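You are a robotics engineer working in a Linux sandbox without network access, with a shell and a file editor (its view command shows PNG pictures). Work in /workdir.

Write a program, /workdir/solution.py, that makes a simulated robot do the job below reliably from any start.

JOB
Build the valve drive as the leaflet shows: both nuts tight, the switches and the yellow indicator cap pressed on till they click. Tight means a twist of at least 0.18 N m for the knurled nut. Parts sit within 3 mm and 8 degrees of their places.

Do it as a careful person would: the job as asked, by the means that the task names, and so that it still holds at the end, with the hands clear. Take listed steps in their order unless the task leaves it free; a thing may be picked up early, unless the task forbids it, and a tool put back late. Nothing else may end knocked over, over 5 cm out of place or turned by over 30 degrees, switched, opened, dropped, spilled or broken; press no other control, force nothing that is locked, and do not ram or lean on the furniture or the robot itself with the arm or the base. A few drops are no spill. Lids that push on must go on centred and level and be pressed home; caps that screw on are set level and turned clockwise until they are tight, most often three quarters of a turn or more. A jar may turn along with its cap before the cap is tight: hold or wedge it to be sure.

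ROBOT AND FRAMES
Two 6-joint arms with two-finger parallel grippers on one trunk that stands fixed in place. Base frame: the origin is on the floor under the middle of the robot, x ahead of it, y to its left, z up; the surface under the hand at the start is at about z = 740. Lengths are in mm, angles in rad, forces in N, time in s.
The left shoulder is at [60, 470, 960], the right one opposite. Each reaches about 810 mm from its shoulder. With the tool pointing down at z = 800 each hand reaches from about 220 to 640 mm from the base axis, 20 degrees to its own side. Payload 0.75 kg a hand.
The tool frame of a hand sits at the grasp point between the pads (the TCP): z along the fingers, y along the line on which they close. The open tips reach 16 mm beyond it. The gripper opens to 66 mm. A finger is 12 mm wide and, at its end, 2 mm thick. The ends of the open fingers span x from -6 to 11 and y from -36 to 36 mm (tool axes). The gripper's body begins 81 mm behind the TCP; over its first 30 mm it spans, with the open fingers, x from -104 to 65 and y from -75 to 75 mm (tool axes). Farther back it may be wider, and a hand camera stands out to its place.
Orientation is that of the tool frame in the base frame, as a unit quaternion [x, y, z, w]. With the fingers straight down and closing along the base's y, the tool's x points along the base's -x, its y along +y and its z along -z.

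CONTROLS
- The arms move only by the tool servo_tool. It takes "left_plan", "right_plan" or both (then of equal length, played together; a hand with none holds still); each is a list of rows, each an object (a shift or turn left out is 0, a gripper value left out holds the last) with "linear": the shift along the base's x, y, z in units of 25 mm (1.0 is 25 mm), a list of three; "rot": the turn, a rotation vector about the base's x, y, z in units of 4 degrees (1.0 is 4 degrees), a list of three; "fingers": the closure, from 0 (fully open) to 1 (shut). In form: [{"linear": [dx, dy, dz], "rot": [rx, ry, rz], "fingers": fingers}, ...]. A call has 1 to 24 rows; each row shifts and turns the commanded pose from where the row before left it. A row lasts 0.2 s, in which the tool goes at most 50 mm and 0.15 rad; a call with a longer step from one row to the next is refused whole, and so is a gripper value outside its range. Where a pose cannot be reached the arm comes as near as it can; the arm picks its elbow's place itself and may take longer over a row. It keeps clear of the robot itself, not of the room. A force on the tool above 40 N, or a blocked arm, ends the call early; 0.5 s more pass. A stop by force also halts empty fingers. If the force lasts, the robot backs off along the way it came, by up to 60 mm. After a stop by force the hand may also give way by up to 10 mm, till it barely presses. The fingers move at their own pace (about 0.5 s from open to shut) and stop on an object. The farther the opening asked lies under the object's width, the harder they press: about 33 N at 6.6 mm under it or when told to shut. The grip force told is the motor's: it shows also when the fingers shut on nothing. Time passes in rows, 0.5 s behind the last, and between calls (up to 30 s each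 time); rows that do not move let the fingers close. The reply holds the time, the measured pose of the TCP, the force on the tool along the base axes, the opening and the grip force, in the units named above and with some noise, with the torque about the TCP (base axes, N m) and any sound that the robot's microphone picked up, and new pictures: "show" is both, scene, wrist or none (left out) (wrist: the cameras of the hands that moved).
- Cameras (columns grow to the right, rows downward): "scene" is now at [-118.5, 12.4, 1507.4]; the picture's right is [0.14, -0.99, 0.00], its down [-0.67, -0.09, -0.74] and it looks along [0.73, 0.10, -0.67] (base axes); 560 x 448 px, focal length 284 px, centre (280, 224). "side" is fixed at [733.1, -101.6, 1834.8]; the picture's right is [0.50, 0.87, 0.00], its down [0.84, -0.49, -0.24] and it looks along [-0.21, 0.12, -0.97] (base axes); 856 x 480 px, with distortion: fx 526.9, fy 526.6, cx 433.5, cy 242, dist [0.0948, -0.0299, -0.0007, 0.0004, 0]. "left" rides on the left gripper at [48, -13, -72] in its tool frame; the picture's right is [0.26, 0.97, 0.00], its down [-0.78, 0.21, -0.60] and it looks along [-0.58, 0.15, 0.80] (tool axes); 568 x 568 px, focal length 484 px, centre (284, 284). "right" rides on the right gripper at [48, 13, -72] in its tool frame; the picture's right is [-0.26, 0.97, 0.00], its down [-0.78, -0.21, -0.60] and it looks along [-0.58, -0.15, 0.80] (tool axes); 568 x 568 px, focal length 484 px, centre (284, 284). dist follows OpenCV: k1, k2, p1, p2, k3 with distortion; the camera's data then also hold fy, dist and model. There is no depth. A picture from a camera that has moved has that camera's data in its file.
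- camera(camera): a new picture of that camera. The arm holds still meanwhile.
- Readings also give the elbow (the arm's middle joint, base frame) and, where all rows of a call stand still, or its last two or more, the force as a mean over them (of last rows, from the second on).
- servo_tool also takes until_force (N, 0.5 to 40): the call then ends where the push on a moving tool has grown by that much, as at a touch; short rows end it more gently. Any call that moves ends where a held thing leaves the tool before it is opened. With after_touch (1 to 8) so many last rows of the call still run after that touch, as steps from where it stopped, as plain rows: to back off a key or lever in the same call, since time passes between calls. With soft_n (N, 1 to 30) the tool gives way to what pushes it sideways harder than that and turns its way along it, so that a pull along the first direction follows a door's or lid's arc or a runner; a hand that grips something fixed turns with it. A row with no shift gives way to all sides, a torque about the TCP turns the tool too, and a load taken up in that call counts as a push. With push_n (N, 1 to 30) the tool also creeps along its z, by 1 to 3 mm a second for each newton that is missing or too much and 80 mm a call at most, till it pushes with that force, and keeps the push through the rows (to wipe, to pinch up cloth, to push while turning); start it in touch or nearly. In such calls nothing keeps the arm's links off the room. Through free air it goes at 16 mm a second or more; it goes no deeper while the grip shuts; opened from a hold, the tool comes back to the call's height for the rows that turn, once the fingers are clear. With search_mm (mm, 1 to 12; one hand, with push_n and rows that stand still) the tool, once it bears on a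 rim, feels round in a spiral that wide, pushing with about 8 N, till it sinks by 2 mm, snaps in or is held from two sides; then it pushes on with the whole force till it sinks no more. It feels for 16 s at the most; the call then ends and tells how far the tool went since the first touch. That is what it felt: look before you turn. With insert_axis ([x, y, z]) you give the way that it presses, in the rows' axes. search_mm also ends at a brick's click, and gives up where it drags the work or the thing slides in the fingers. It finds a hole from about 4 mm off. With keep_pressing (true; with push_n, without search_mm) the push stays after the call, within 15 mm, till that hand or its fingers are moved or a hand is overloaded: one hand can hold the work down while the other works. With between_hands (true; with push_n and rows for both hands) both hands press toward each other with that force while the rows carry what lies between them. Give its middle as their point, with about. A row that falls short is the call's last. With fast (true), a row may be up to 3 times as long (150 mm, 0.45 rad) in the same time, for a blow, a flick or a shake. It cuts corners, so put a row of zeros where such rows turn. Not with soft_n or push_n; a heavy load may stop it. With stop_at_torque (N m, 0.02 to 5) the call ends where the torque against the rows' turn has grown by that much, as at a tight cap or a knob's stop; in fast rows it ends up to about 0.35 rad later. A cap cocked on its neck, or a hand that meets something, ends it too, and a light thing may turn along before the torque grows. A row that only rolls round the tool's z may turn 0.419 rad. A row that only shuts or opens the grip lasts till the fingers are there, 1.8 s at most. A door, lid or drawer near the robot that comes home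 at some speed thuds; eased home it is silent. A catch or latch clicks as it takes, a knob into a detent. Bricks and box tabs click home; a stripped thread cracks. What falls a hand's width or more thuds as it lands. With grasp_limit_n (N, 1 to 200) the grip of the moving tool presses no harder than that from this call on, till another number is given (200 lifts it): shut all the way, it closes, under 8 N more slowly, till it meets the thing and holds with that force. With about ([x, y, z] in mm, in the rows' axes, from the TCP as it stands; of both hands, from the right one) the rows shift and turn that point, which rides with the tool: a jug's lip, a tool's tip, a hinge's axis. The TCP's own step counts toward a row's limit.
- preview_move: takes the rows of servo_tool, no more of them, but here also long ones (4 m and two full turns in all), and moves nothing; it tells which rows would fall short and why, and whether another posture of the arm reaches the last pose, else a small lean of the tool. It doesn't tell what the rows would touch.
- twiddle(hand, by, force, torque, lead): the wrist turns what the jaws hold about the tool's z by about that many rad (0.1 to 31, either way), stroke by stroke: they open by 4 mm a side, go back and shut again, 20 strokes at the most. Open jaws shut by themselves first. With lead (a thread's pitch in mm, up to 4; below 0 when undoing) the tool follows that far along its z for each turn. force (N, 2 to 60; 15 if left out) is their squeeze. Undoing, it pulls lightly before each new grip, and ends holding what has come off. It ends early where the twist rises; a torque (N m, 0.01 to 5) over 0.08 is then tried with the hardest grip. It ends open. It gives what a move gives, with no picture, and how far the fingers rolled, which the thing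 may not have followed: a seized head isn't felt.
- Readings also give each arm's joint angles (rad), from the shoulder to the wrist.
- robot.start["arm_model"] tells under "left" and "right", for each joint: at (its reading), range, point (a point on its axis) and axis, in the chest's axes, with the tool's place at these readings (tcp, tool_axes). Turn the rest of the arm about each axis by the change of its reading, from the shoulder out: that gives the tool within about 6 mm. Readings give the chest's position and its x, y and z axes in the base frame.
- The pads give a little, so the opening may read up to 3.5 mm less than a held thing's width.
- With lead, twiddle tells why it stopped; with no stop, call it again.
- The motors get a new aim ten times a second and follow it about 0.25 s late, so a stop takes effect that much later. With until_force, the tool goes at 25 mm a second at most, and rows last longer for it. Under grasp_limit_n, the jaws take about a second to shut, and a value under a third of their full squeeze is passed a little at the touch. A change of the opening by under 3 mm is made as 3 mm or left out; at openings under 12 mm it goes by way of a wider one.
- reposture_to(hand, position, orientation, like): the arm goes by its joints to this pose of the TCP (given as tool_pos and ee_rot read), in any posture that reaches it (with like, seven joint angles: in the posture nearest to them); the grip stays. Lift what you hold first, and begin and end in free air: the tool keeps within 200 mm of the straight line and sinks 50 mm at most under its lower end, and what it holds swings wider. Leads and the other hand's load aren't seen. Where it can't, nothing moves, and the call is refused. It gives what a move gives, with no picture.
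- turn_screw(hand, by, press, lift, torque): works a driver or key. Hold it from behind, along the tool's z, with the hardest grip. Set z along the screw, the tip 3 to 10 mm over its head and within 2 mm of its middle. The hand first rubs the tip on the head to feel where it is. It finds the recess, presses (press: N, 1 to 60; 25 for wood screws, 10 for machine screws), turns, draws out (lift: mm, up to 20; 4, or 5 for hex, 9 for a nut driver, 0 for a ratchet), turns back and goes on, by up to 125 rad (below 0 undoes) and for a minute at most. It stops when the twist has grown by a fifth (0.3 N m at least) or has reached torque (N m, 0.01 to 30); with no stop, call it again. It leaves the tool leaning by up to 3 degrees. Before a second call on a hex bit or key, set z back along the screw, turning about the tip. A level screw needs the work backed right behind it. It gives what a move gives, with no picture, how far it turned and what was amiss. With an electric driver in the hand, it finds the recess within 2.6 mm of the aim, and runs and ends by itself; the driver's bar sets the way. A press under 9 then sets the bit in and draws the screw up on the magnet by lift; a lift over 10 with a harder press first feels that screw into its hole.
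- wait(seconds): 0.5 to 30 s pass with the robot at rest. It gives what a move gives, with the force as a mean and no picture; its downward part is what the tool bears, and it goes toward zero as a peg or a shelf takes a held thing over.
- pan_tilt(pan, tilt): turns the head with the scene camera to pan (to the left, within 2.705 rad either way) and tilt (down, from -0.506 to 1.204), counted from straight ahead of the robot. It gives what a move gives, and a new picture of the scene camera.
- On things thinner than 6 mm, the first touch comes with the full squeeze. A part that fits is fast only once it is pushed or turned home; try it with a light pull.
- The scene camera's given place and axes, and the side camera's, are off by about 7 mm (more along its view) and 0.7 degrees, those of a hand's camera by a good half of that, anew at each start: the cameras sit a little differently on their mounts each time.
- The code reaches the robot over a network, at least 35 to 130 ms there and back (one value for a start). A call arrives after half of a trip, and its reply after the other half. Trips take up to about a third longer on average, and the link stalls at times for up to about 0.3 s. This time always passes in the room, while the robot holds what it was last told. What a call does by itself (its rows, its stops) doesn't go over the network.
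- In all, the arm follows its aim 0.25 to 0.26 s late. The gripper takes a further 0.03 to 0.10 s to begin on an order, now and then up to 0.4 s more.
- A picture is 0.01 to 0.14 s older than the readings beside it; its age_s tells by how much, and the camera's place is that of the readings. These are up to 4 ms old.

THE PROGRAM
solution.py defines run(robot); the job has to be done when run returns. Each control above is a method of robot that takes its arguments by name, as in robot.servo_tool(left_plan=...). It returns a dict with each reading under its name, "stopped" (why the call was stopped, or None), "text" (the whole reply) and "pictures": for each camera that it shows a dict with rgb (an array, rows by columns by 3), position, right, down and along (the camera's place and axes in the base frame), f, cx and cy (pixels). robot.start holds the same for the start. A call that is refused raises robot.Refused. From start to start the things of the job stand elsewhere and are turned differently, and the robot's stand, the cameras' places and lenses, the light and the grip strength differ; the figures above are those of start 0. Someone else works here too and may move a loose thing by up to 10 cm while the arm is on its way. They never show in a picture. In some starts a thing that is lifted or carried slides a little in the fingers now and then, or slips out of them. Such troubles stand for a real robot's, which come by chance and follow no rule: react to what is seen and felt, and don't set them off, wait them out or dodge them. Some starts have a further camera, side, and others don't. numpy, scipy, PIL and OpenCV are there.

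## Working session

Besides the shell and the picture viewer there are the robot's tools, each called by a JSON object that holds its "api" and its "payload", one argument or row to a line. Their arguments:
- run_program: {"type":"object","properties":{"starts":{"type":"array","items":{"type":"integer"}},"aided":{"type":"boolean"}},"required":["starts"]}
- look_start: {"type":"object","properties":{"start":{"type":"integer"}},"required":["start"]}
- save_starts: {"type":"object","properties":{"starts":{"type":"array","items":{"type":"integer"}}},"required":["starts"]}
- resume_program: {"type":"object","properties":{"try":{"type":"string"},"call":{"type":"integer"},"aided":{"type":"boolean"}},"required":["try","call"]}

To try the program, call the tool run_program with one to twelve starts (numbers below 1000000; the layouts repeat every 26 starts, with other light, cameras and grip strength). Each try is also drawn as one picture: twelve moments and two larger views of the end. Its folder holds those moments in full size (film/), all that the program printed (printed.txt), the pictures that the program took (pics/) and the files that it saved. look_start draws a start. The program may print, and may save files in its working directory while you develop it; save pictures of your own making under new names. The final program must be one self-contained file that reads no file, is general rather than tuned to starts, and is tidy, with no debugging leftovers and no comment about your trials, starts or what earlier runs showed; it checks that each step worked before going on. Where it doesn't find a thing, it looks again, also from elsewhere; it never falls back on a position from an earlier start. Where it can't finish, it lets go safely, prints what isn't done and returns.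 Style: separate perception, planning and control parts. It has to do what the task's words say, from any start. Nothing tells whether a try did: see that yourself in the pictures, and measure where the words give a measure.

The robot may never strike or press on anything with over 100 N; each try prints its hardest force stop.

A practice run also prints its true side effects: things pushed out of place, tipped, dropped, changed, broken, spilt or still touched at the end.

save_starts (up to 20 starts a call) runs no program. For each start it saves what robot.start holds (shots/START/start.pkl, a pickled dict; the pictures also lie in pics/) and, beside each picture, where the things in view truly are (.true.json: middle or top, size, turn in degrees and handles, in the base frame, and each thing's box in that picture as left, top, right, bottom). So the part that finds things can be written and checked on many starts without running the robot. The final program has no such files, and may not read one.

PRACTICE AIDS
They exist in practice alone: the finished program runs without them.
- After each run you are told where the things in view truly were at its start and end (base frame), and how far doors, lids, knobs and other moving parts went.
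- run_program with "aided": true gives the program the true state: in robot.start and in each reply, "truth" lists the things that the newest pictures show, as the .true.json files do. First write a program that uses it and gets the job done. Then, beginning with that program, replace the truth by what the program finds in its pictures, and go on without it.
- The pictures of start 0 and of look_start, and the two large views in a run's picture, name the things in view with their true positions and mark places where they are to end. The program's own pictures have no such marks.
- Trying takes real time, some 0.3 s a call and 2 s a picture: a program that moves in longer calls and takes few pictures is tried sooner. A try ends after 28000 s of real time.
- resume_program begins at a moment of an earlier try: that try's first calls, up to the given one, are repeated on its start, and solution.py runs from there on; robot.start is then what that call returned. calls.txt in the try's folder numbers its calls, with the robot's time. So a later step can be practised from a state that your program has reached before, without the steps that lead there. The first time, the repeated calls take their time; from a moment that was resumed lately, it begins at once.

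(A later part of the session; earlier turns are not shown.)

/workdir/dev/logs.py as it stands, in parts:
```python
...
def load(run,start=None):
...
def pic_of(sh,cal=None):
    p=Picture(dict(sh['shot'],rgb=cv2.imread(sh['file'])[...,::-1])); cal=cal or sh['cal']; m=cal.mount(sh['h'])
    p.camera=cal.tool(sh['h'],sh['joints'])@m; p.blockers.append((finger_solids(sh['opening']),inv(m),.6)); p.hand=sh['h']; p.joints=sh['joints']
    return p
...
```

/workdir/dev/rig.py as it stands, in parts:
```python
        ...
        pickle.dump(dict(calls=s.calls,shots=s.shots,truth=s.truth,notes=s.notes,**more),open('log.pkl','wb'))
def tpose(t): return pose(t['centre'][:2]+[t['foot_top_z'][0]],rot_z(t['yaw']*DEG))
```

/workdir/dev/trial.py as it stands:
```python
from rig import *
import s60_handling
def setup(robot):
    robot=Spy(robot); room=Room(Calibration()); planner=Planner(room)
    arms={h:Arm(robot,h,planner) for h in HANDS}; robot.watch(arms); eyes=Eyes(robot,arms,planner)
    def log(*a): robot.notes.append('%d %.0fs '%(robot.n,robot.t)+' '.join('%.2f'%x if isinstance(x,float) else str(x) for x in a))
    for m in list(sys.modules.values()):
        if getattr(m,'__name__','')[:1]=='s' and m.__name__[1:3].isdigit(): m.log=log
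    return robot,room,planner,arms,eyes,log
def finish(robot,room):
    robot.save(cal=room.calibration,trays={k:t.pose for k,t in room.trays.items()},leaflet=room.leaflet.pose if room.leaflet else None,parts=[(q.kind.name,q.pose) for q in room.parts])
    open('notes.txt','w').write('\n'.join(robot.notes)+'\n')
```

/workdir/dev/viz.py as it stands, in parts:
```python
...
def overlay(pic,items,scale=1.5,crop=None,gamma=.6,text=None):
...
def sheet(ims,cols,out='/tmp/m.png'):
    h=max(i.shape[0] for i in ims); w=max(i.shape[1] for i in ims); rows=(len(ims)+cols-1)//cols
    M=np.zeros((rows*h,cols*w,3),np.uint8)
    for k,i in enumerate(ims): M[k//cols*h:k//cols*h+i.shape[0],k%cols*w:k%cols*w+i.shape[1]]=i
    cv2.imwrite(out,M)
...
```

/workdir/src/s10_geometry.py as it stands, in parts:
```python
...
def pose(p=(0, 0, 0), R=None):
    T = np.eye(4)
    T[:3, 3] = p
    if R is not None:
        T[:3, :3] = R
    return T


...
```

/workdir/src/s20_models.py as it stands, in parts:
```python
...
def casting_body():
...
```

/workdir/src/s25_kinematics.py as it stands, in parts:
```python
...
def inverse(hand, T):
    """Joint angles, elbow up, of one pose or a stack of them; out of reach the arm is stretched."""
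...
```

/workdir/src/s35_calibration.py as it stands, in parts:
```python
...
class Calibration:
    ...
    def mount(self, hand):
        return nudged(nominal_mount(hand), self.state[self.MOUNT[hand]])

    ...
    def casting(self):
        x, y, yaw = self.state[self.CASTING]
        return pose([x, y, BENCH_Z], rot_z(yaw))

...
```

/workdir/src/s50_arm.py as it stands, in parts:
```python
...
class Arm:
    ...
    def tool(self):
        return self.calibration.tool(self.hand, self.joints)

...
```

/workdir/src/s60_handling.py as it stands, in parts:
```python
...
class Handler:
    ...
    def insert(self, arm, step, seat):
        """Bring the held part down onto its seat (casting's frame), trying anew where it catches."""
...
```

{"api": "run_program", "payload": {
  "starts": [2,4,10],
  "aided": true
}}

```text
start 2: the program ran to its end; ended at 309 s after 235 calls; force stops 0; side effects: none; picture: runs/014_start2/film.png
truly, at the start (base frame, mm): valve drive casting middle [416.0, 132.0, 788.0], turned 42.0 degrees; drive motor middle [431.0, 496.0, 759.0], turned -103.0 degrees; small gear middle [382.0, 415.0, 752.0], turned -26.0 degrees; medium gear middle [353.0, 349.0, 752.0], turned 23.0 degrees; large gear middle [433.0, 554.0, 747.0], turned -72.0 degrees; output wheel middle [305.0, 552.0, 774.0], turned 162.0 degrees; top plate middle [524.0, -161.0, 757.0], turned 158.0 degrees; spacer sleeve middle [438.0, 302.0, 771.0], turned 4.0 degrees; switch cam middle [421.0, -110.0, 749.0], turned -76.0 degrees; spacer sleeve middle [426.0, 379.0, 771.0], turned 27.0 degrees; switch cam middle [437.0, -59.0, 749.0], turned -174.0 degrees; knurled nut middle [473.0, -303.0, 747.0], turned -129.0 degrees; limit switch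 middle [345.0, -177.0, 754.0], turned -90.0 degrees; knurled nut middle [333.0, -134.0, 752.0], turned -163.0 degrees; limit switch middle [384.0, -144.0, 751.0], turned 80.0 degrees; indicator cap middle [392.0, -296.0, 747.0], turned 116.0 degrees
truly, at the end (base frame, mm): valve drive casting middle [416.0, 132.0, 788.0], turned 42.0 degrees; drive motor middle [375.0, 94.0, 778.0], turned -48.0 degrees; small gear middle [391.0, 109.0, 793.0], turned 40.0 degrees; medium gear middle [408.0, 125.0, 800.0], turned 101.0 degrees; large gear middle [428.0, 143.0, 807.0], turned -118.0 degrees; output wheel middle [450.0, 163.0, 817.0], turned -167.0 degrees; top plate middle [416.0, 131.0, 822.0], turned 42.0 degrees; spacer sleeve middle [486.0, 196.0, 790.0], turned 47.0 degrees; switch cam middle [421.0, -110.0, 749.0], turned -76.0 degrees; spacer sleeve middle [344.0, 67.0, 790.0], turned 70.0 degrees; switch cam middle [437.0, -59.0, 749.0], turned -174.0 degrees; knurled nut middle [473.0, -303.0, 747.0], turned -129.0 degrees; limit switch middle [345.0, -177.0, 754.0], turned -90.0 degrees; knurled nut middle [333.0, -134.0, 752.0], turned -163.0 degrees; limit switch middle [384.0, -144.0, 751.0], turned 80.0 degrees; indicator cap middle [392.0, -296.0, 747.0], turned 116.0 degrees
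the fingers did not get round the sleeve
[0, 1, 2, 3, 4, 5, 6, 7]

start 4: the program ran to its end; ended at 128 s after 103 calls; force stops 0; side effects: vd case is still touched; vd motor is still touched; picture: runs/014_start4/film.png
truly, at the start (base frame, mm): valve drive casting middle [540.0, -11.0, 788.0], turned 14.0 degrees; drive motor middle [633.0, 415.0, 754.0], turned -20.0 degrees; small gear middle [670.0, 172.0, 747.0], turned -6.0 degrees; medium gear middle [476.0, 208.0, 752.0], turned 133.0 degrees; large gear middle [448.0, 413.0, 747.0], turned -145.0 degrees; output wheel middle [582.0, 201.0, 779.0], turned -157.0 degrees; top plate middle [650.0, -417.0, 758.0], turned -112.0 degrees; spacer sleeve middle [528.0, 298.0, 771.0], turned 151.0 degrees; switch cam middle [518.0, -240.0, 749.0], turned 46.0 degrees; spacer sleeve middle [573.0, 337.0, 771.0], turned 157.0 degrees; switch cam middle [578.0, -321.0, 749.0], turned -128.0 degrees; knurled nut middle [622.0, -247.0, 752.0], turned 119.0 degrees; limit switch middle [515.0, -444.0, 746.0], turned -69.0 degrees; knurled nut middle [472.0, -388.0, 753.0], turned -101.0 degrees; limit switch middle [514.0, -370.0, 751.0], turned -40.0 degrees; indicator cap middle [692.0, -259.0, 747.0], turned -3.0 degrees
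truly, at the end (base frame, mm): valve drive casting middle [539.0, -10.0, 788.0], turned 13.0 degrees; drive motor middle [483.0, -22.0, 789.0], turned 53.0 degrees; small gear middle [670.0, 172.0, 747.0], turned -6.0 degrees; large gear middle [448.0, 413.0, 747.0], turned -145.0 degrees; output wheel middle [582.0, 201.0, 779.0], turned -157.0 degrees; top plate middle [650.0, -417.0, 758.0], turned -112.0 degrees; spacer sleeve middle [528.0, 298.0, 771.0], turned 151.0 degrees; switch cam middle [518.0, -240.0, 749.0], turned 46.0 degrees; spacer sleeve middle [573.0, 337.0, 771.0], turned 157.0 degrees; switch cam middle [578.0, -321.0, 749.0], turned -128.0 degrees; knurled nut middle [622.0, -247.0, 752.0], turned 119.0 degrees; limit switch middle [515.0, -444.0, 746.0], turned -69.0 degrees; knurled nut middle [472.0, -388.0, 753.0], turned -101.0 degrees; limit switch middle [514.0, -370.0, 751.0], turned -40.0 degrees; indicator cap middle [692.0, -259.0, 747.0], turned -3.0 degrees; gear tray middle [551.0, 243.0, 750.0], turned -90.0 degrees
the motor does not go onto its seat
Traceback (most recent call last):
  File "solution.py", line 16, in run
    H.insert(arm,step,seat); T=H.on_casting(arm); H.release(arm,RELEASE_GAP)
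    ~~~~~~~~^^^^^^^^^^^^^^^
  File "/workdir/src/s60_handling.py", line 136, in insert
    raise Setback("the %s does not go onto its seat" % step.kind.name)
s50_arm.Setback: the motor does not go onto its seat

[]

start 10: the program ran to its end; ended at 80 s after 55 calls; force stops 0; side effects: none; picture: runs/014_start10/film.png
truly, at the start (base frame, mm): valve drive casting middle [481.0, 37.0, 788.0], turned -105.0 degrees; drive motor middle [606.0, 453.0, 754.0], turned -12.0 degrees; small gear middle [431.0, 234.0, 752.0], turned -61.0 degrees; medium gear middle [522.0, 392.0, 752.0], turned 77.0 degrees; large gear middle [572.0, 274.0, 752.0], turned 37.0 degrees; output wheel middle [460.0, 390.0, 779.0], turned 176.0 degrees; top plate middle [584.0, -245.0, 761.0], turned -91.0 degrees; spacer sleeve middle [511.0, 440.0, 766.0], turned -14.0 degrees; switch cam middle [454.0, -217.0, 749.0], turned -133.0 degrees; spacer sleeve middle [396.0, 369.0, 766.0], turned -98.0 degrees; switch cam middle [537.0, -211.0, 749.0], turned -126.0 degrees; knurled nut middle [469.0, -383.0, 747.0], turned -102.0 degrees; limit switch middle [446.0, -168.0, 751.0], turned -135.0 degrees; knurled nut middle [412.0, -377.0, 747.0], turned 137.0 degrees; limit switch middle [451.0, -330.0, 754.0], turned -91.0 degrees; indicator cap middle [481.0, -266.0, 752.0], turned 29.0 degrees
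truly, at the end (base frame, mm): valve drive casting middle [481.0, 37.0, 788.0], turned -105.0 degrees; drive motor middle [633.0, 442.0, 754.0], turned -8.0 degrees; small gear middle [431.0, 234.0, 752.0], turned -61.0 degrees; medium gear middle [522.0, 392.0, 752.0], turned 77.0 degrees; large gear middle [572.0, 274.0, 752.0], turned 37.0 degrees; output wheel middle [460.0, 390.0, 779.0], turned 176.0 degrees; top plate middle [584.0, -245.0, 761.0], turned -91.0 degrees; spacer sleeve middle [511.0, 440.0, 766.0], turned -14.0 degrees; switch cam middle [454.0, -217.0, 749.0], turned -133.0 degrees; spacer sleeve middle [396.0, 369.0, 766.0], turned -98.0 degrees; switch cam middle [537.0, -211.0, 749.0], turned -126.0 degrees; knurled nut middle [469.0, -383.0, 747.0], turned -102.0 degrees; limit switch middle [446.0, -168.0, 751.0], turned -135.0 degrees; knurled nut middle [412.0, -377.0, 747.0], turned 137.0 degrees; limit switch middle [451.0, -330.0, 754.0], turned -91.0 degrees; indicator cap middle [481.0, -266.0, 752.0], turned 29.0 degrees
the left hand was stopped on its way
ing(arm); H.release(arm,RELEASE_GAP)
    ~~~~~~~~^^^^^^^^^^^^^^^
  File "/workdir/src/s60_handling.py", line 130, in insert
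    self.aim(arm, step, seat, aside)
    ~~~~~~~~^^^^^^^^^^^^^^^^^^^^^^^^
  File "/workdir/src/s60_handling.py", line 105, in aim
    arm.travel(hover(height + 25))
    ~~~~~~~~~~^^^^^^^^^^^^^^^^^^^^
  File "/workdir/src/s50_arm.py", line 155, in travel
    raise Setback("the %s hand was stopped on its way" % self.hand)
s50_arm.Setback: the left hand was stopped on its way

[]
```

```bash
cd /workdir; cat runs/014_start2/notes.txt | cut -c1-150
```

```text
40 53s [('red gear', np.float64(0.76)), ('white gear', np.float64(0.98)), ('yellow gear', np.float64(0.98)), ('sleeve', np.float64(0.89)), ('sleeve', 
40 53s == motor left True lean 0 [ 4.2  0.  24.5]
43 59s look [-1.5  5.9  2.1 -0.3  0.5 -6.8] 0.94
45 63s at grasp [-0.7  0.7 -0.5  0.2 -0.1 -0. ]
46 64s closed 26.60 28 [-0.9  0.7 -0.9  0.3  0.  -0. ]
48 65s in hand [-0.3  0.2 -1.5 -0.1 -0.3 -0.1] 26.60
50 69s in hand [-0.3  0.2 -1.3  0.   0.1  0.1] 26.60
50 69s casting True [ 0.1  0.5  0.   0.2  0.2 -0.2]
52 71s in hand [-0.3  0.2 -1.2 -0.1  0.2 -0. ] 26.60
52 71s casting True [ 0.1  0.1  0.1  0.   0.  -0. ]
53 72s aim True [ 0.4  0.2  6.9 -0.1 -0.1 -0. ]
54 73s lower -2.00 [ 0.2 -0.2  0.5 -0.2 -0.1  0. ] [-0.6  0.9  8.8] None
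55 74s lower -2.00 [ 0.  -0.4  0.5 -0.2 -0.1  0. ] [-6.8  9.2  6.7] None
59 77s seen [-0.2 -0.1 -1.   0.1  0.2  0.1]
59 77s == white gear left True lean 0 [ 4.2  0.  23.5]
61 81s look [-1.1  5.6  1.1  0.  -0.2  0.7] 0.98
63 84s at grasp [-0.5  0.8  0.9 -0.  -0.1 -0.2]
64 85s closed 9.90 11 [-0.4  1.  -0.2  0.1 -0.2 -0.2]
66 86s in hand [-0.5  0.  -0.7  0.2 -0.3 -0.3] 9.90
68 90s in hand [-0.5 -0.  -0.7  0.1 -0.  -0.3] 9.90
68 90s casting True [ 0.3  0.3 -0.3  0.1 -0.   0. ]
70 91s in hand [-0.6  0.  -0.6  0.1 -0.1 -0.4] 9.90
70 91s casting True [ 0.1  0.  -0.1  0.  -0.   0. ]
73 94s aim False [ 1.6  0.6 38.2  0.4 -0.2  0.1]
74 95s lower 30.00 [ 0.7 -0.6 32.6  0.1 -0.2  0.3] [ 2.1 -1.9 12.1] None
75 97s lower -2.00 [ 0.7 -0.5 -0.2  0.3  0.   0.2] [-1.3  1.8  8.6] None
79 101s seen [ 0.3  0.  -0.1  0.1 -0.2  1.4]
79 101s == yellow gear left True lean 0 [ 3.6 -2.1 23.5]
81 105s look [-0.4  6.5  0.5  0.1  0.1  0.8] 0.98
83 109s at grasp [ 0.2  0.1  0.9  0.  -0.2 -0.2]
84 110s closed 9.90 11 [-0.1  0.2  0.3  0.  -0.4  0.1]
86 111s in hand [-0.5  0.  -0.4  0.1  0.3 -0. ] 9.90
88 115s in hand [-0.7  0.  -0.1  0.   0.3  0.1] 9.90
88 115s casting True [ 0.3  0.1 -0.2  0.  -0.  -0. ]
90 116s in hand [-0.6  0.  -0.3 -0.1  0.4  0. ] 9.90
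90 116s casting True [-0.  0. -0.  0. -0. -0.]
91 117s aim True [ 0.2  0.4 32.3 -0.   0.   0.4]
92 118s lower 23.00 [ 0.7  0.5 23.1 -0.2 -0.1  0. ] [-1.   0.2  2.3] None
93 120s lower -2.00 [ 0.5  0.2 -0.1 -0.4  0.1  0. ] [1.2 0.1 8. ] None
97 124s seen [ 0.5  0.4 -0.9 -0.2  0.1 -1.7]
97 124s == red gear left True lean 0 [ 4.2  0.  23.5]
99 128s look [-2.2 -0.5 -0.4 -0.1  0.3  0. ] 0.94
101 133s at grasp [ 0.1  1.2 -0.2  0.1  0.2  0.1]
102 134s closed 9.90 11 [ 0.1  1.6 -0.2  0.1  0.2  0.1]
104 136s in hand [-0.3  0.  -0.9  0.3 -0.2  1. ] 9.90
106 139s in hand [-0.3  0.1 -0.8 -0.1 -0.1  0.9] 9.90
106 139s casting True [-0.5 -0.6  0.2 -0.2  0.1 -0. ]
108 141s in hand [-0.4  0.1 -0.8  0.  -0.1  0.9] 9.90
108 141s casting True [-0.2 -0.1  0.1 -0.   0.  -0. ]
111 144s aim False [-0.2  2.1 24.5  0.2 -0.1  0.1]
112 145s lower 16.00 [-0.1 -0.3 18.7  0.1 -0.1 -0.1] [-8.7  8.6  2.4] None
113 146s lower -2.00 [0.6 0.2 2.1 0.1 0.1 0.1] [ 2.1 -3.1  1.5] None
114 148s lower 34.00 [ 0.1  1.8 32.5  0.2  0.1  0.1] [ 0.9 -0.7 -6.7] None
116 149s in hand [-0.3  0.  -0.8 -0.1  0.4  1.6] 9.90
116 149s casting True [-0.1 -0.1 -0.  -0.   0.  -0. ]
117 150s aim True [-0.1  0.1 26.7  0.2 -0.1  0. ]
118 152s lower 16.00 [ 0.2  0.2 14.7 -0.   0.1  0.1] [ 2.4 -2.8  2.8] None
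119 153s lower -2.00 [ 0.3 -0.1 -0.1 -0.  -0.2 -0.2] [0.6 0.1 9.9] None
123 157s seen [-0.  -0.1 -0.3 -0.2 -0.  -1.8]
123 157s == output wheel left True lean 4 [ 5.2  0.9 51. ]
125 162s look [-2.3  3.4  0.5  0.2  0.5  0.9] 0.86
129 167s at grasp [-0.5 -0.5 -0.4  0.1 -0.   0.1]
130 168s closed 8.70 10 [-0.  -0.8 -0.2 -0.1 -0.2 -0.1]
132 170s in hand [ 0.   0.5 -0.7 -0.6  0.3  0.1] 8.70
134 173s in hand [ 0.1  0.4 -0.9 -0.4  0.2  0.1] 8.70
134 173s casting True [ 0.4  0.5 -0.2  0.1 -0.  -0. ]
136 175s in hand [ 0.   0.3 -0.8 -0.4  0.1  0.2] 8.70
136 175s casting True [ 0.1  0.2 -0.1  0.  -0.  -0. ]
139 178s aim False [-0.5 -0.5 26.4 -0.1 -0.2  0. ]
140 179s lower 16.50 [ 0.2 -0.1 17.8 -0.3  0.2  0.1] [ 1.6 -1.2  3.6] None
141 180s lower -2.00 [ 0.4  0.2 -0.  -0.1  0.   0.3] [-0.8  0.8  5.7] None
145 185s seen [ 0.   0.3 -0.6 -0.1  0.2  0.4]
145 185s == sleeve left True lean 0 [ 4.2  0.  46. ]
147 188s look [-0.4  0.3 -0.5  0.2 -0.1  0. ] 0.91
149 191s at grasp [-0.2 -0.8 -0.6  0.2 -0.  -0.1]
150 192s closed 16.70 18 [ 0.  -0.3 -1.   0.1 -0.1 -0.7]
152 194s in hand [ 0.   0.7 -0.6 -1.2  0.3 -0. ] 16.70
154 197s in hand [-0.1  0.7 -0.6 -1.1  0.3 -0. ] 16.70
154 197s casting True [-0.1 -0.   0.5 -0.   0.   0. ]
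156 199s in hand [-0.   0.7 -0.6 -1.1  0.3 -0. ] 16.70
156 199s casting True [-0.1 -0.1  0.2 -0.   0.   0. ]
159 201s aim False [ 0.5  1.9 72.8  0.6  0.  -0. ]
160 203s lower 64.00 [ 0.4 -0.  64.5  0.1 -0.1  0. ] [-0.1  1.1  3. ] None
161 206s lower -2.00 [ 0.6 -0.4 -0.1 -0.3 -0.2  0.4] [ 1.2 -0.2  3.8] None
165 209s seen [ 0.2 -0.2 -1.3  0.1 -0.3 -0. ]
165 209s == sleeve left True lean 0 [ 4.2  0.  46. ]
167 213s look [ 1.4  6.5 -0.3  0.1  0.3  0. ] 0.89
172 219s SETBACK the fingers did not get round the sleeve
172 219s == sleeve left True lean 0 [ 4.2  0.  46. ]
174 221s look [ 0.4 -0.1  0.   0.   0.   0. ] 0.89
177 226s at grasp [ 0.4  0.3  0.2 -0.  -0.1 -0.1]
178 227s closed 16.70 18 [ 0.5  0.2 -0.1 -0.1 -0.2 -0.1]
180 229s in hand [-0.2  0.5 -0.4 -0.8  0.3  0. ] 16.70
182 231s in hand [-0.4  0.7 -0.  -1.   0.3  0. ] 16.70
182 231s casting True [ 0.4  0.2 -0.4  0.1 -0.   0. ]
184 233s in hand [-0.4  0.7  0.  -1.   0.3  0. ] 16.70
184 233s casting True [ 0.   0.1 -0.2  0.   0.   0. ]
187 236s aim False [-0.6  0.4 72.9  0.1  0.  -0. ]
188 237s lower 64.00 [-0.1  0.1 62.9  0.1  0.  -0.1] [-0.2 -0.2  2.3] None
189 239s lower -2.00 [ 0.6 -0.3 -1.4  0.  -0.1  0.3] [0.7 0.  9.8] None
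193 243s seen [ 0.  -0.3 -1.2  0.  -0.3  0. ]
193 243s == top plate right False lean 44 [ 8.1 -0.  15.4]
196 251s look [ 0.9  0.9 -2.2 -0.1 -0.3  0. ] 0.82
200 256s at grasp [-0.3 -0.9 -0.5  0.  -0.1  0. ]
201 257s closed 51.30 52 [-0.1 -0.9 -0.5 -0.1 -0.2 -0.1]
203 258s in hand [-0.  -0.1 -0.2  0.  -0.   0. ] 51.30
205 263s in hand [-0.1 -0.1 -0.1  0.1 -0.   0. ] 51.30
207 266s down 1.50 [-0.2  0.8 -0.2  0.6  0.2 -0. ]
208 267s down 4.00 [ 0.1  1.7 -0.7  0.6  0.3  0.1]
211 270s == top plate left True lean 0 [ 4.2  0.  13.5]
214 280s look [ 0.2  0.5 -3.7  3.   0.3 -0.1] 0.82
216 284s at grasp [-0.7  0.6  0.4  0.1 -0.1 -0.3]
217 285s closed 51.30 52 [-0.8  0.9  0.3  0.2  0.1 -0.2]
219 287s in hand [ 0.   0.1 -0.8  0.  -0.1 -0.1] 51.30
222 293s in hand [ 0.1 -0.1 -0.9 -0.6 -0.  -0.3] 51.30
222 293s casting False [0. 0. 0. 0. 0. 0.]
224 295s in hand [ 0.2 -0.1 -1.  -0.3 -0.1 -0.3] 51.30
224 295s casting False [0. 0. 0. 0. 0. 0.]
227 298s aim False [ 0.6  0.2 36.4  0.2 -0.   0.4]
228 299s lower 27.50 [-0.1 -0.3 28.1 -0.  -0.1 -0.1] [ 1.2 -0.9  2.5] None
229 300s lower 12.00 [ 0.1 -0.6 11.8 -0.  -0.1  0. ] [ 1.  -0.3  2.4] None
230 302s lower -2.00 [ 0.3 -0.6  0.1 -0.  -0.1 -0. ] [0.6 0.2 4. ] None
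234 305s seen [-0.3 -0.6 -0.9  0.2 -0.2 -0. ]
```

```bash
cd /workdir && head -32 runs/014_start4/notes.txt | cut -c1-150; echo; cat runs/014_start10/notes.txt | cut -c1-200; python3 - <<'E'
import sys; sys.path.insert(0,'/workdir/dev')
from logs import *
D=load(14,10)
for c in D['calls'][-5:]: print(c['n'],c['name'],c['stack'][2:5],c['r']['stopped'],c['r'].get('left_gripper_width'),c['r'].get('left_tool_pos'))
print(D['calls'][-1]['r']['text'][:400])
E
```

```text
42 57s [('switch', np.float64(0.88)), ('green cam', np.float64(0.91)), ('indicator cap', np.float64(0.79)), ('nut', np.float64(0.85)), ('orange cam', 
42 57s == motor left True lean 24 [ 0.  10.3 23.4]
44 62s look [-2.4 -1.3 -6.  -0.2  0.7 10.8] 0.96
48 66s at grasp [ 1.  -0.3 -0.7  0.1  0.1 -0.2]
49 67s closed 26.40 28 [ 1.  -0.3 -0.8  0.1  0.1 -0.2]
51 69s in hand [ 0.8  0.8 -2.2  0.4 -0.3 -0.1] 26.40
54 79s in hand [ 0.6  0.8 -2.2  0.4 -0.6 -0.1] 26.40
54 79s casting True [-0.5  0.8 -0.2  0.2  0.1  0. ]
56 81s in hand [ 0.6  0.8 -2.3  0.3 -0.6 -0.1] 26.40
56 81s casting True [-0.1  0.1 -0.   0.   0.   0. ]
59 83s aim False [-1.7 -0.6  7.6 -0.1 -0.1 -0. ]
60 84s lower -2.00 [ 1.4 -1.7  3.  -0.5 -0.2 -0.2] [-7.   6.9  5.7] None
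61 86s lower 16.00 [-2.1 -0.3 10.2  0.3  0.3 -0.3] [ 1.1 -3.2 -6.4] None
63 87s in hand [ 0.6  0.8 -2.3  0.3 -0.6 -0.1] 26.40
63 87s casting True [ 0.  -0.  -0.1 -0.  -0.   0. ]
66 90s aim False [-1.5 -0.7  6.4 -0.5  0.   0. ]
67 91s lower -2.00 [-0.3 -1.4  2.3 -0.4 -0.3 -0.3] [-9.3 10.8  6.1] None
68 93s lower 16.00 [-1.3  0.9  8.2  0.6  0.3  0.1] [ 0.6 -4.3 -7.5] None
70 94s in hand [ 0.6  0.8 -2.3  0.2 -0.6 -0. ] 26.40
70 94s casting True [ 0.  -0.2 -0.  -0.   0.   0.1]
73 97s aim False [ 0.7 -0.3  8.7 -0.2 -0.1  0.1]
74 98s lower -2.00 [ 2.7 -1.   3.3 -0.6 -0.4  0.2] [-9.2 12.3  4.3] None
75 100s lower 16.00 [-0.3  0.7  9.3  0.3  0.1 -0. ] [ 10.5 -18.5  -8. ] None
77 101s in hand [ 0.6  0.8 -2.3  0.2 -0.6  0. ] 26.40
77 101s casting True [ 0.  -0.2 -0.1 -0.   0.   0. ]
80 104s aim False [ 0.1 -0.1  8.6 -0.2 -0.  -0.1]
81 105s lower -2.00 [ 0.4 -0.9  2.4 -0.4 -0.3  0.2] [-7.8  6.3  4.5] None
82 107s lower 16.00 [-0.2  0.9  9.3 -0.   0.3  0.4] [ 3.7 -8.  -8.2] None
84 108s in hand [ 0.6  0.8 -2.3  0.2 -0.6  0. ] 26.40
84 108s casting True [ 0.1 -0.2  0.  -0.  -0.   0. ]
87 111s aim False [ 1.   0.4  9.8 -0.  -0.3  0. ]
88 113s lower -2.00 [ 0.4 -1.1  2.2 -0.5  0.  -0.3] [-0.8  2.   5.4] None

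46 65s [('white gear', np.float64(0.87)), ('yellow gear', np.float64(0.7)), ('motor', np.float64(0.74)), ('output wheel', np.float64(0.88)), ('sleeve', np.float64(0.84)), ('sleeve', np.float64(0.86)),
46 65s == motor left True lean 4 [ 2.   2.4 25.1]
49 72s look [-1.  -4.4 -0.1  0.1  0.1 10.3] 0.88
51 75s at grasp [-0.5 -0.4 -0.5  0.1  0.   0.3]
52 76s closed 26.40 28 [-0.6 -0.3 -0.7  0.1  0.2  0.3]
54 78s in hand [ 0.1  0.1 -0.6  0.4  0.2 -0.1] 26.40
55 80s SETBACK the left hand was stopped on its way
51 servo_tool ['move', 'pick', 'run'] None 37.1 [605.8, 456.0, 763.3]
52 servo_tool ['pick', 'run', '<module>'] None 26.4 [605.7, 456.1, 763.1]
53 servo_tool ['move', 'pick', 'run'] None 26.4 [605.6, 457.2, 788.7]
54 camera ['snap', 'pick', 'run'] None None None
55 servo_tool ['travel', 'aim', 'insert'] stopped in row 5 (left hand): the held thing left the tool; the commanded pose is now the measured one 0.0 [592.4, 418.5, 885.7]
time_s: 80.2
left_tool_pos: [592.4, 418.5, 885.7]
left_ee_rot: [-0.463, 0.886, 0.018, 0.003]
left_force: [7.6, -0.1, 1.8]
left_wrist_torque: [-0.03, 0.16, 0.01]
left_gripper_width: 0.0
left_gripper_force: 25.6
left_joint angles: [0.108, 0.726, 0.0, 1.044, -0.033, 1.386, 1.079]
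left_elbow: [302.1, 443.0, 1144.8]
right_tool_pos: [293.2, -476.0, 1014.6]
right_ee_rot: [-0.024, 1.0, 0.009, -0.002]
righ
```

```bash
cd /workdir
cat > /tmp/a.py <<'E'
import sys; sys.path.insert(0,'/workdir/dev')
from logs import *
D=load(14,4); ims=[]
for sh in D['shots']:
    if sh['n']<44: continue
    t={t['name']:t for t in sh['truth']}
    c=t.get('valve drive casting'); m=t.get('drive motor')
    print(sh['n'],c and (c['centre'],c['yaw']),m and (m['centre'],m['tilt'],m['foot_top_z']),(sh['cal'].tool(sh['h'],sh['joints'])@sh['in_hand']@[0,0,14.5,1])[:3] if sh['held'] else '',sh['cal'].casting()[:2,3])
for n in (44,51,56,63):
    sh=[s for s in D['shots'] if s['n']==n][0]; nx=D['shots'][D['shots'].index(sh)+1]; p=pic_of(sh); m=sh['cal'].mount('left')
    if n==44: T=inv(p.camera)@[T for k,T in nx['parts'] if k=='motor'][0]; T=inv(m)@nx['in_hand']; T=inv(p.camera)@[T for k,T in nx['parts'] if k=='motor'][0]
    else: T=inv(m)@nx['in_hand']
    ims.append(overlay(p,[(MOTOR.body,T),(casting_body(),inv(p.camera)@nx['cal'].casting(),(0,255,0))],scale=1.8,crop=(90,20,470,400)))
sheet(ims,2)
E
python3 /tmp/a.py
```

```text
44 ([540.0, -11.0, 788.0], 14.0) ([633.0, 415.0, 754.0], 0, [740.0, 769.0])  [539.8  -4.6]
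51 ([540.0, -11.0, 788.0], 14.0) ([631.0, 415.0, 778.0], 0, [763.0, 792.0]) [626.1 422.5 771.6] [539.8  -4.6]
54 ([540.0, -11.0, 788.0], 14.0) ([484.0, -24.0, 817.0], 1, [802.0, 831.0]) [485.1 -19.9 813.3] [539.8  -4.6]
56 ([540.0, -11.0, 788.0], 14.0) ([485.0, -24.0, 794.0], 0, [779.0, 808.0]) [485.3 -19.7 790.3] [540.1  -4.8]
63 ([540.0, -11.0, 788.0], 13.0) ([484.0, -24.0, 790.0], 0, [776.0, 805.0]) [484.5 -19.6 787. ] [540.1  -4.8]
70 ([539.0, -11.0, 788.0], 13.0) ([486.0, -23.0, 790.0], 0, [775.0, 804.0]) [486.2 -18.4 786.1] [540.1  -4.8]
77 ([539.0, -10.0, 788.0], 13.0) ([486.0, -23.0, 791.0], 1, [776.0, 806.0]) [486.1 -17.9 787.8] [540.   -4.8]
84 ([539.0, -10.0, 788.0], 13.0) ([487.0, -22.0, 792.0], 1, [778.0, 807.0]) [486.8 -17.6 788.6] [540.   -4.7]
91 ([539.0, -10.0, 788.0], 13.0) ([488.0, -22.0, 795.0], 0, [780.0, 810.0]) [488.2 -17.9 791.3] [539.9  -4.7]
98 ([539.0, -10.0, 788.0], 13.0) ([485.0, -22.0, 793.0], 0, [778.0, 807.0]) [485.8 -17.9 789.5] [539.9  -4.7]
```

View /tmp/m.png

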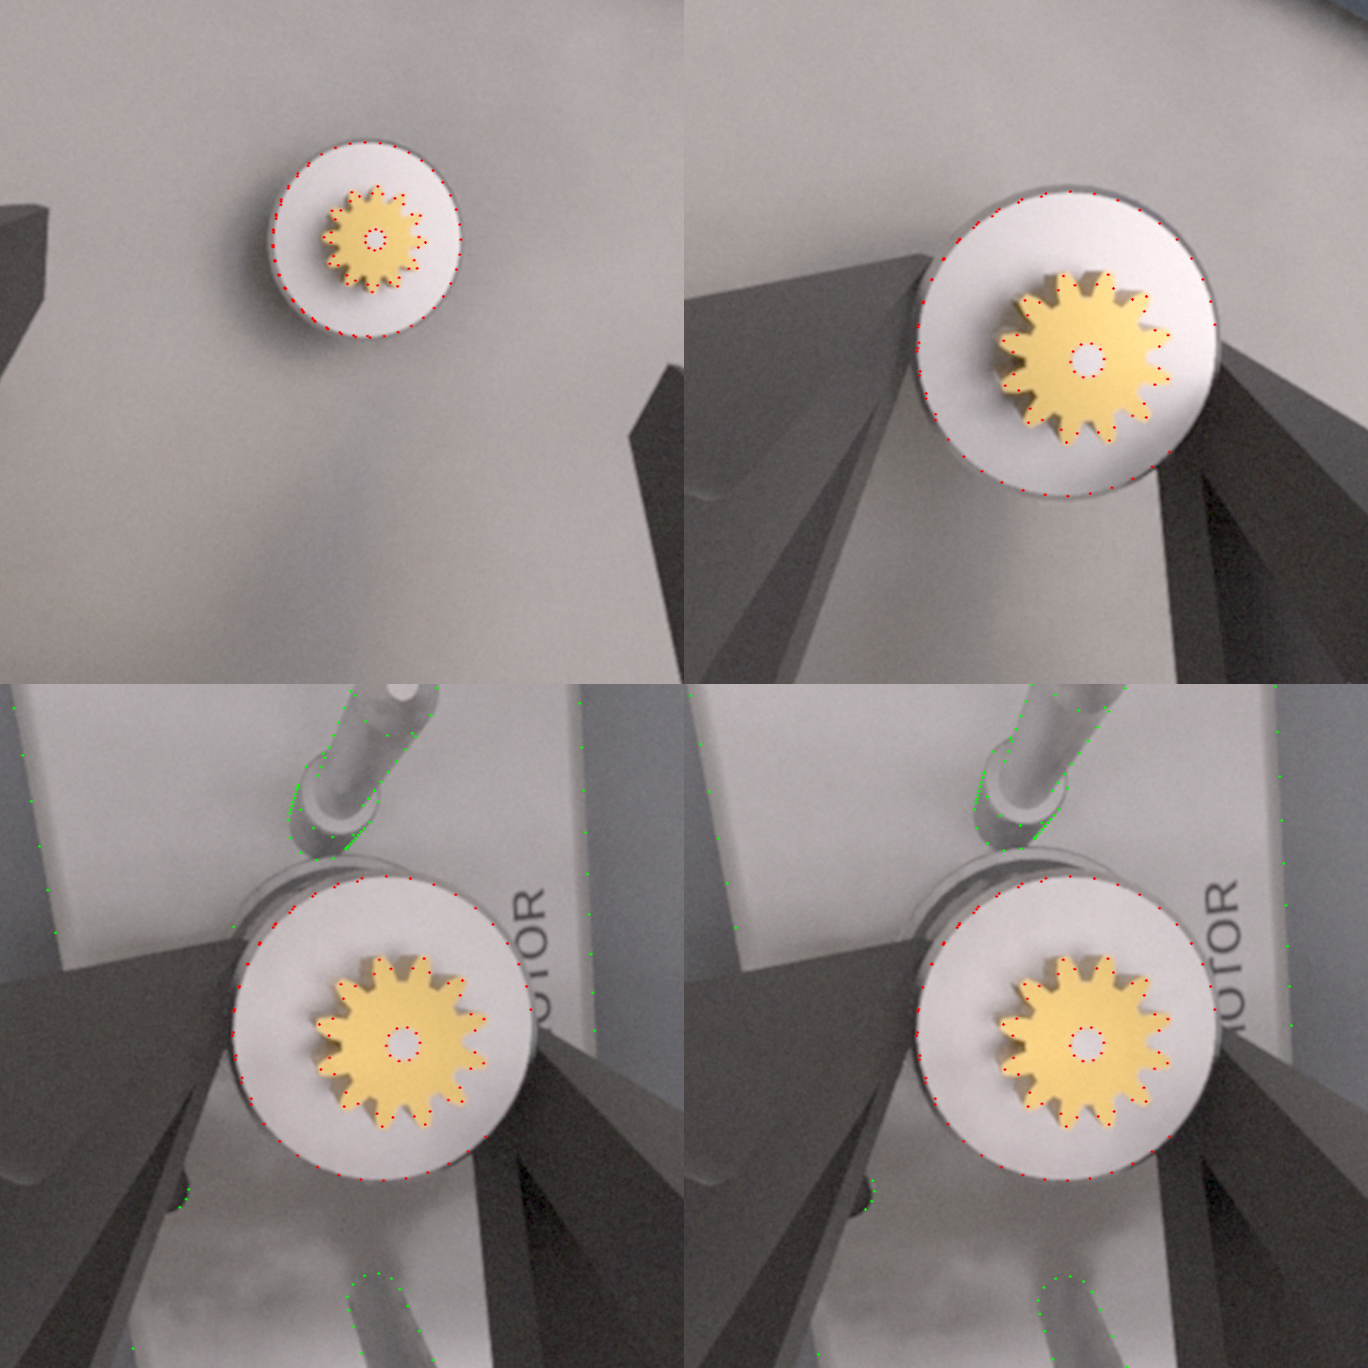

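```bash
cd /workdir && cat > tools/lags.py <<'E'
import sys; sys.path.insert(0,'/workdir/dev')
from logs import *
def rows(runs):
    R=[]
    for D in sum([load(r) for r in runs],[]):
        prev={}
        for c in D['calls']:
            if c['name'] not in('servo_tool','reposture_to'): continue
            for h in HANDS:
                if h+'_plan' not in c['kw'] and c['kw'].get('hand')!=h: continue
                q=np.delete(c['r'][h+'_joint angles'],2); qc=inverse(h,c['cmd'][h])
                if c['name']=='servo_tool' and h in prev and not c['r']['stopped']:
                    plan=c['kw'][h+'_plan']; T=c['cmd'][h].copy(); path=[qc]
                    for r in plan[::-1]:
                        T=pose(T[:3,3]-np.array(r['linear'])*25,rot(-np.array(r['rot'])*4*DEG)@T[:3,:3]); path.append(inverse(h,T))
                    R.append(dict(start=D['start'],n=c['n'],h=h,q=q,q0=prev[h],lead=qc-q,path=np.array(path[::-1]),stack=c['stack'],sag=c['sag'][h],t=c['r']['time_s'],tag=c['tag'],r=c['r']))
                prev[h]=q
    return R
if __name__=='__main__':
    for r in rows([14]):
        if r['start']==2 and r['h']=='left' and 59<=r['n']<=125:
            print('%3d %-9s'%(r['n'],[s for s in r['stack'] if s not in('play','follow','move','<genexpr>')][0]),'moved',np.round((r['q']-r['q0'])*1e3).astype(int),'lead',np.round(r['lead']*1e3).astype(int),'sag',np.round(r['sag']*1e3).astype(int))
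E
python3 tools/lags.py
```

```text
 60 travel    moved [ -683  -377   726     5  -358 -1474] lead [-7 -9  5 -2 -1 -2] sag [  2 -23  -8   0   1   0]
 62 pick      moved [-21  24  14   0 -33  -2] lead [ -5  -9  11 -11 -11   1] sag [ -3 -22  -4  -3   2   2]
 63 pick      moved [  -3   84   19   -7 -108   -4] lead [-3 -5  6 -9 -6  4] sag [ -3 -21   1  -8  -5   1]
 64 grip      moved [ 0  2  2 -2 -5  2] lead [-3 -7  4 -7 -1  2] sag [ -2 -18  -2  -8  -5   5]
 65 pick      moved [  1 -82  -9  -7  90   2] lead [ -4 -32  -5   0  -3   0] sag [ -2 -18  -2  -8  -5   5]
 67 travel    moved [ 660  268 -778    9  519 1777] lead [ -2   1 -30   0  15   2] sag [ -2 -18  -1  -8  -5   5]
 69 aim       moved [ -2  37   2   0 -40   0] lead [ 0 -1 -9  1  3 -2] sag [ -3 -14 -18  -2   8   1]
 71 settle    moved [ 0  9  0  2 -7 -2] lead [ 0 -5 -3  0 -2  0] sag [ -3 -14 -16  -1   5   0]
 72 settle    moved [0 0 1 0 0 0] lead [ 1 -5 -4 -4 -2  0] sag [ -3 -15 -14  -2   4   1]
 73 settle    moved [ 0  3  0 -4  0  2] lead [ 2 -8 -3 -1 -2 -2] sag [ -2 -15 -13  -3   3   1]
 74 lower     moved [  2   7   7   0 -21   3] lead [  1   0   3   5 -10  -5] sag [ -2 -15 -13  -1   2   1]
 75 lower     moved [ -2  58  21   4 -74  -2] lead [  3  -5   4   1 -12  -3] sag [ -2 -15 -13  -1   2   1]
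 76 grip      moved [ 2  1  0  0 -5  0] lead [ 1 -6  4  1 -7 -3] sag [ -2 -15 -13  -1   2   1]
 77 release   moved [  0 -59 -33   3  96  -5] lead [  1 -37 -16  -2   8   2] sag [ -2 -15 -13  -1   2   1]
 78 grip      moved [ 0 -2  0 -2  2  0] lead [  1 -35 -16   0   6   2] sag [ -2 -17 -12  -1   4   1]
 80 travel    moved [ -417  -368   786     2  -424 -1988] lead [-2 -8  4  2 -3 -2] sag [ -2 -17 -12  -1   4   1]
 82 pick      moved [-16  25  19  -3 -37  -2] lead [ -2  -9   7  -1 -10  -2] sag [  0 -19  -6   0   1  -1]
 83 pick      moved [   0   85   17   -2 -112    0] lead [-3 -4  2  6 -2 -3] sag [ -1 -20  -3   1  -4  -2]
 84 grip      moved [0 0 0 0 0 4] lead [-3 -4  2  6 -2 -7] sag [ -2 -17  -5   4  -2  -3]
 85 pick      moved [ -3 -87  -7  10  89 -11] lead [  0 -28  -9  -4   0   5] sag [ -2 -17  -5   4  -2  -3]
 87 travel    moved [ 389  305 -846  -12  561 1781] lead [ 1 -9 -8 -4 -6  5] sag [ -2 -17  -5   4  -1  -3]
 89 aim       moved [  0  30  26   0 -65   3] lead [  1 -12   8  -6  -9   7] sag [ -2 -19  -5   0  -4   0]
 91 settle    moved [  0   0  14  -5 -19  11] lead [  1 -12   3  -6  -5   1] sag [ -2 -22  -2  -2  -6   4]
 92 lower     moved [  0  12  14   0 -28  -7] lead [ 1 -7 -3 -7 -1  2] sag [ -2 -22  -4  -2  -4   1]
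 93 lower     moved [  0  37  17  -2 -58   1] lead [ 1 -3 -1 -5 -3  1] sag [ -2 -22  -4  -2  -4   1]
 94 grip      moved [ 0  5  0 -3 -1  2] lead [ 1 -8 -1 -2 -2 -1] sag [ -2 -22  -4  -2  -4   1]
 95 release   moved [  0 -70 -24   1  92  -5] lead [  1 -34 -20  -3   9   5] sag [ -2 -22  -4  -2  -4   1]
 96 grip      moved [ 0 -3  0 -1  0  0] lead [  1 -31 -20  -2   9   5] sag [ -2 -22 -12  -2   4   4]
 98 travel    moved [-1007  -184   515    21  -323 -1978] lead [-3 -2 -3  2 -2 -5] sag [ -2 -22 -12  -2   4   4]
100 pick      moved [  0  32   9   0 -31  -7] lead [-3 -3 -3  2  0 -4] sag [ -2 -17 -12  -1   5  -2]
101 pick      moved [  0  80   5  -4 -79   4] lead [  1  -6  -1   8  -5 -10] sag [ -2 -16 -12   0   3  -3]
102 grip      moved [ 0  0 -2  0  0 -2] lead [ 1 -6  1  8 -5 -8] sag [ -1 -18  -8   4   0  -6]
103 pick      moved [  0 -68  -9   7  75  -5] lead [  1 -33  -9   1   2  -3] sag [ -1 -18  -8   4   0  -6]
105 travel    moved [ 962  162 -619  -12  452  209] lead [ -2 -18   4  -1  -7  -1] sag [ -1 -18  -7   4   0  -6]
107 aim       moved [ -7  13  52   3 -64  -7] lead [ -4 -10   6   3  -3  -2] sag [ -3 -27   6   1  -4  -5]
109 settle    moved [ 0 10  2  0 -7 -1] lead [  1 -12   4  -3  -7   7] sag [ -2 -23  -2   1   0  -1]
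110 settle    moved [ 0  0  3 -3 -7 12] lead [  2 -12   1  -1  -4  -2] sag [ -1 -23  -2   0  -1   2]
111 settle    moved [ 1  0 -1 -2  7 -2] lead [  2 -10 -13   5   1  -5] sag [  0 -23  -2   1   0  -1]
112 lower     moved [  0  14  -6   0 -12  -3] lead [  2  -8  -7   6 -13  -4] sag [  0 -22  -5   2   1  -3]
113 lower     moved [ -1  26  18   4 -41   0] lead [ -1  -5   7   2 -15  -4] sag [  0 -22  -5   2   1  -3]
114 lower     moved [  0 -50 -23   0  74   0] lead [  3 -36 -15  -2   3  -4] sag [  0 -22  -5   2   1  -3]
115 aim       moved [ 1  1  0 -2 -7 -4] lead [  2  -5 -11   0  -4   0] sag [  0 -22  -5   2   1  -3]
117 settle    moved [  0   6   9   0 -18  14] lead [-3 -7  4  7 -7 -3] sag [  0 -19  -7   2   0  -3]
118 lower     moved [ -3  15  17   7 -36  -5] lead [-1 -8  0  1  0 -2] sag [ -1 -19  -6   3  -2  -4]
119 lower     moved [  2  25  12  -5 -37   0] lead [ 1 -4  2  2 -7 -2] sag [ -1 -19  -6   3  -2  -4]
120 grip      moved [-2  0  0  1 -2  0] lead [ 3 -4  2  1 -5 -2] sag [ -1 -19  -6   3  -2  -4]
121 release   moved [  2 -56 -47   0 112  -2] lead [  1 -41  -4   1  -8   0] sag [ -1 -19  -6   3  -2  -4]
122 grip      moved [ 0 -2  0  0  0  0] lead [  1 -39  -4   1  -8   0] sag [ -1 -21  -2   3  -6  -4]
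124 travel    moved [-1040  -534   992    13  -405     4] lead [ -8 -11   8   2  -1  -6] sag [ -1 -21  -2   3  -6  -4]
```

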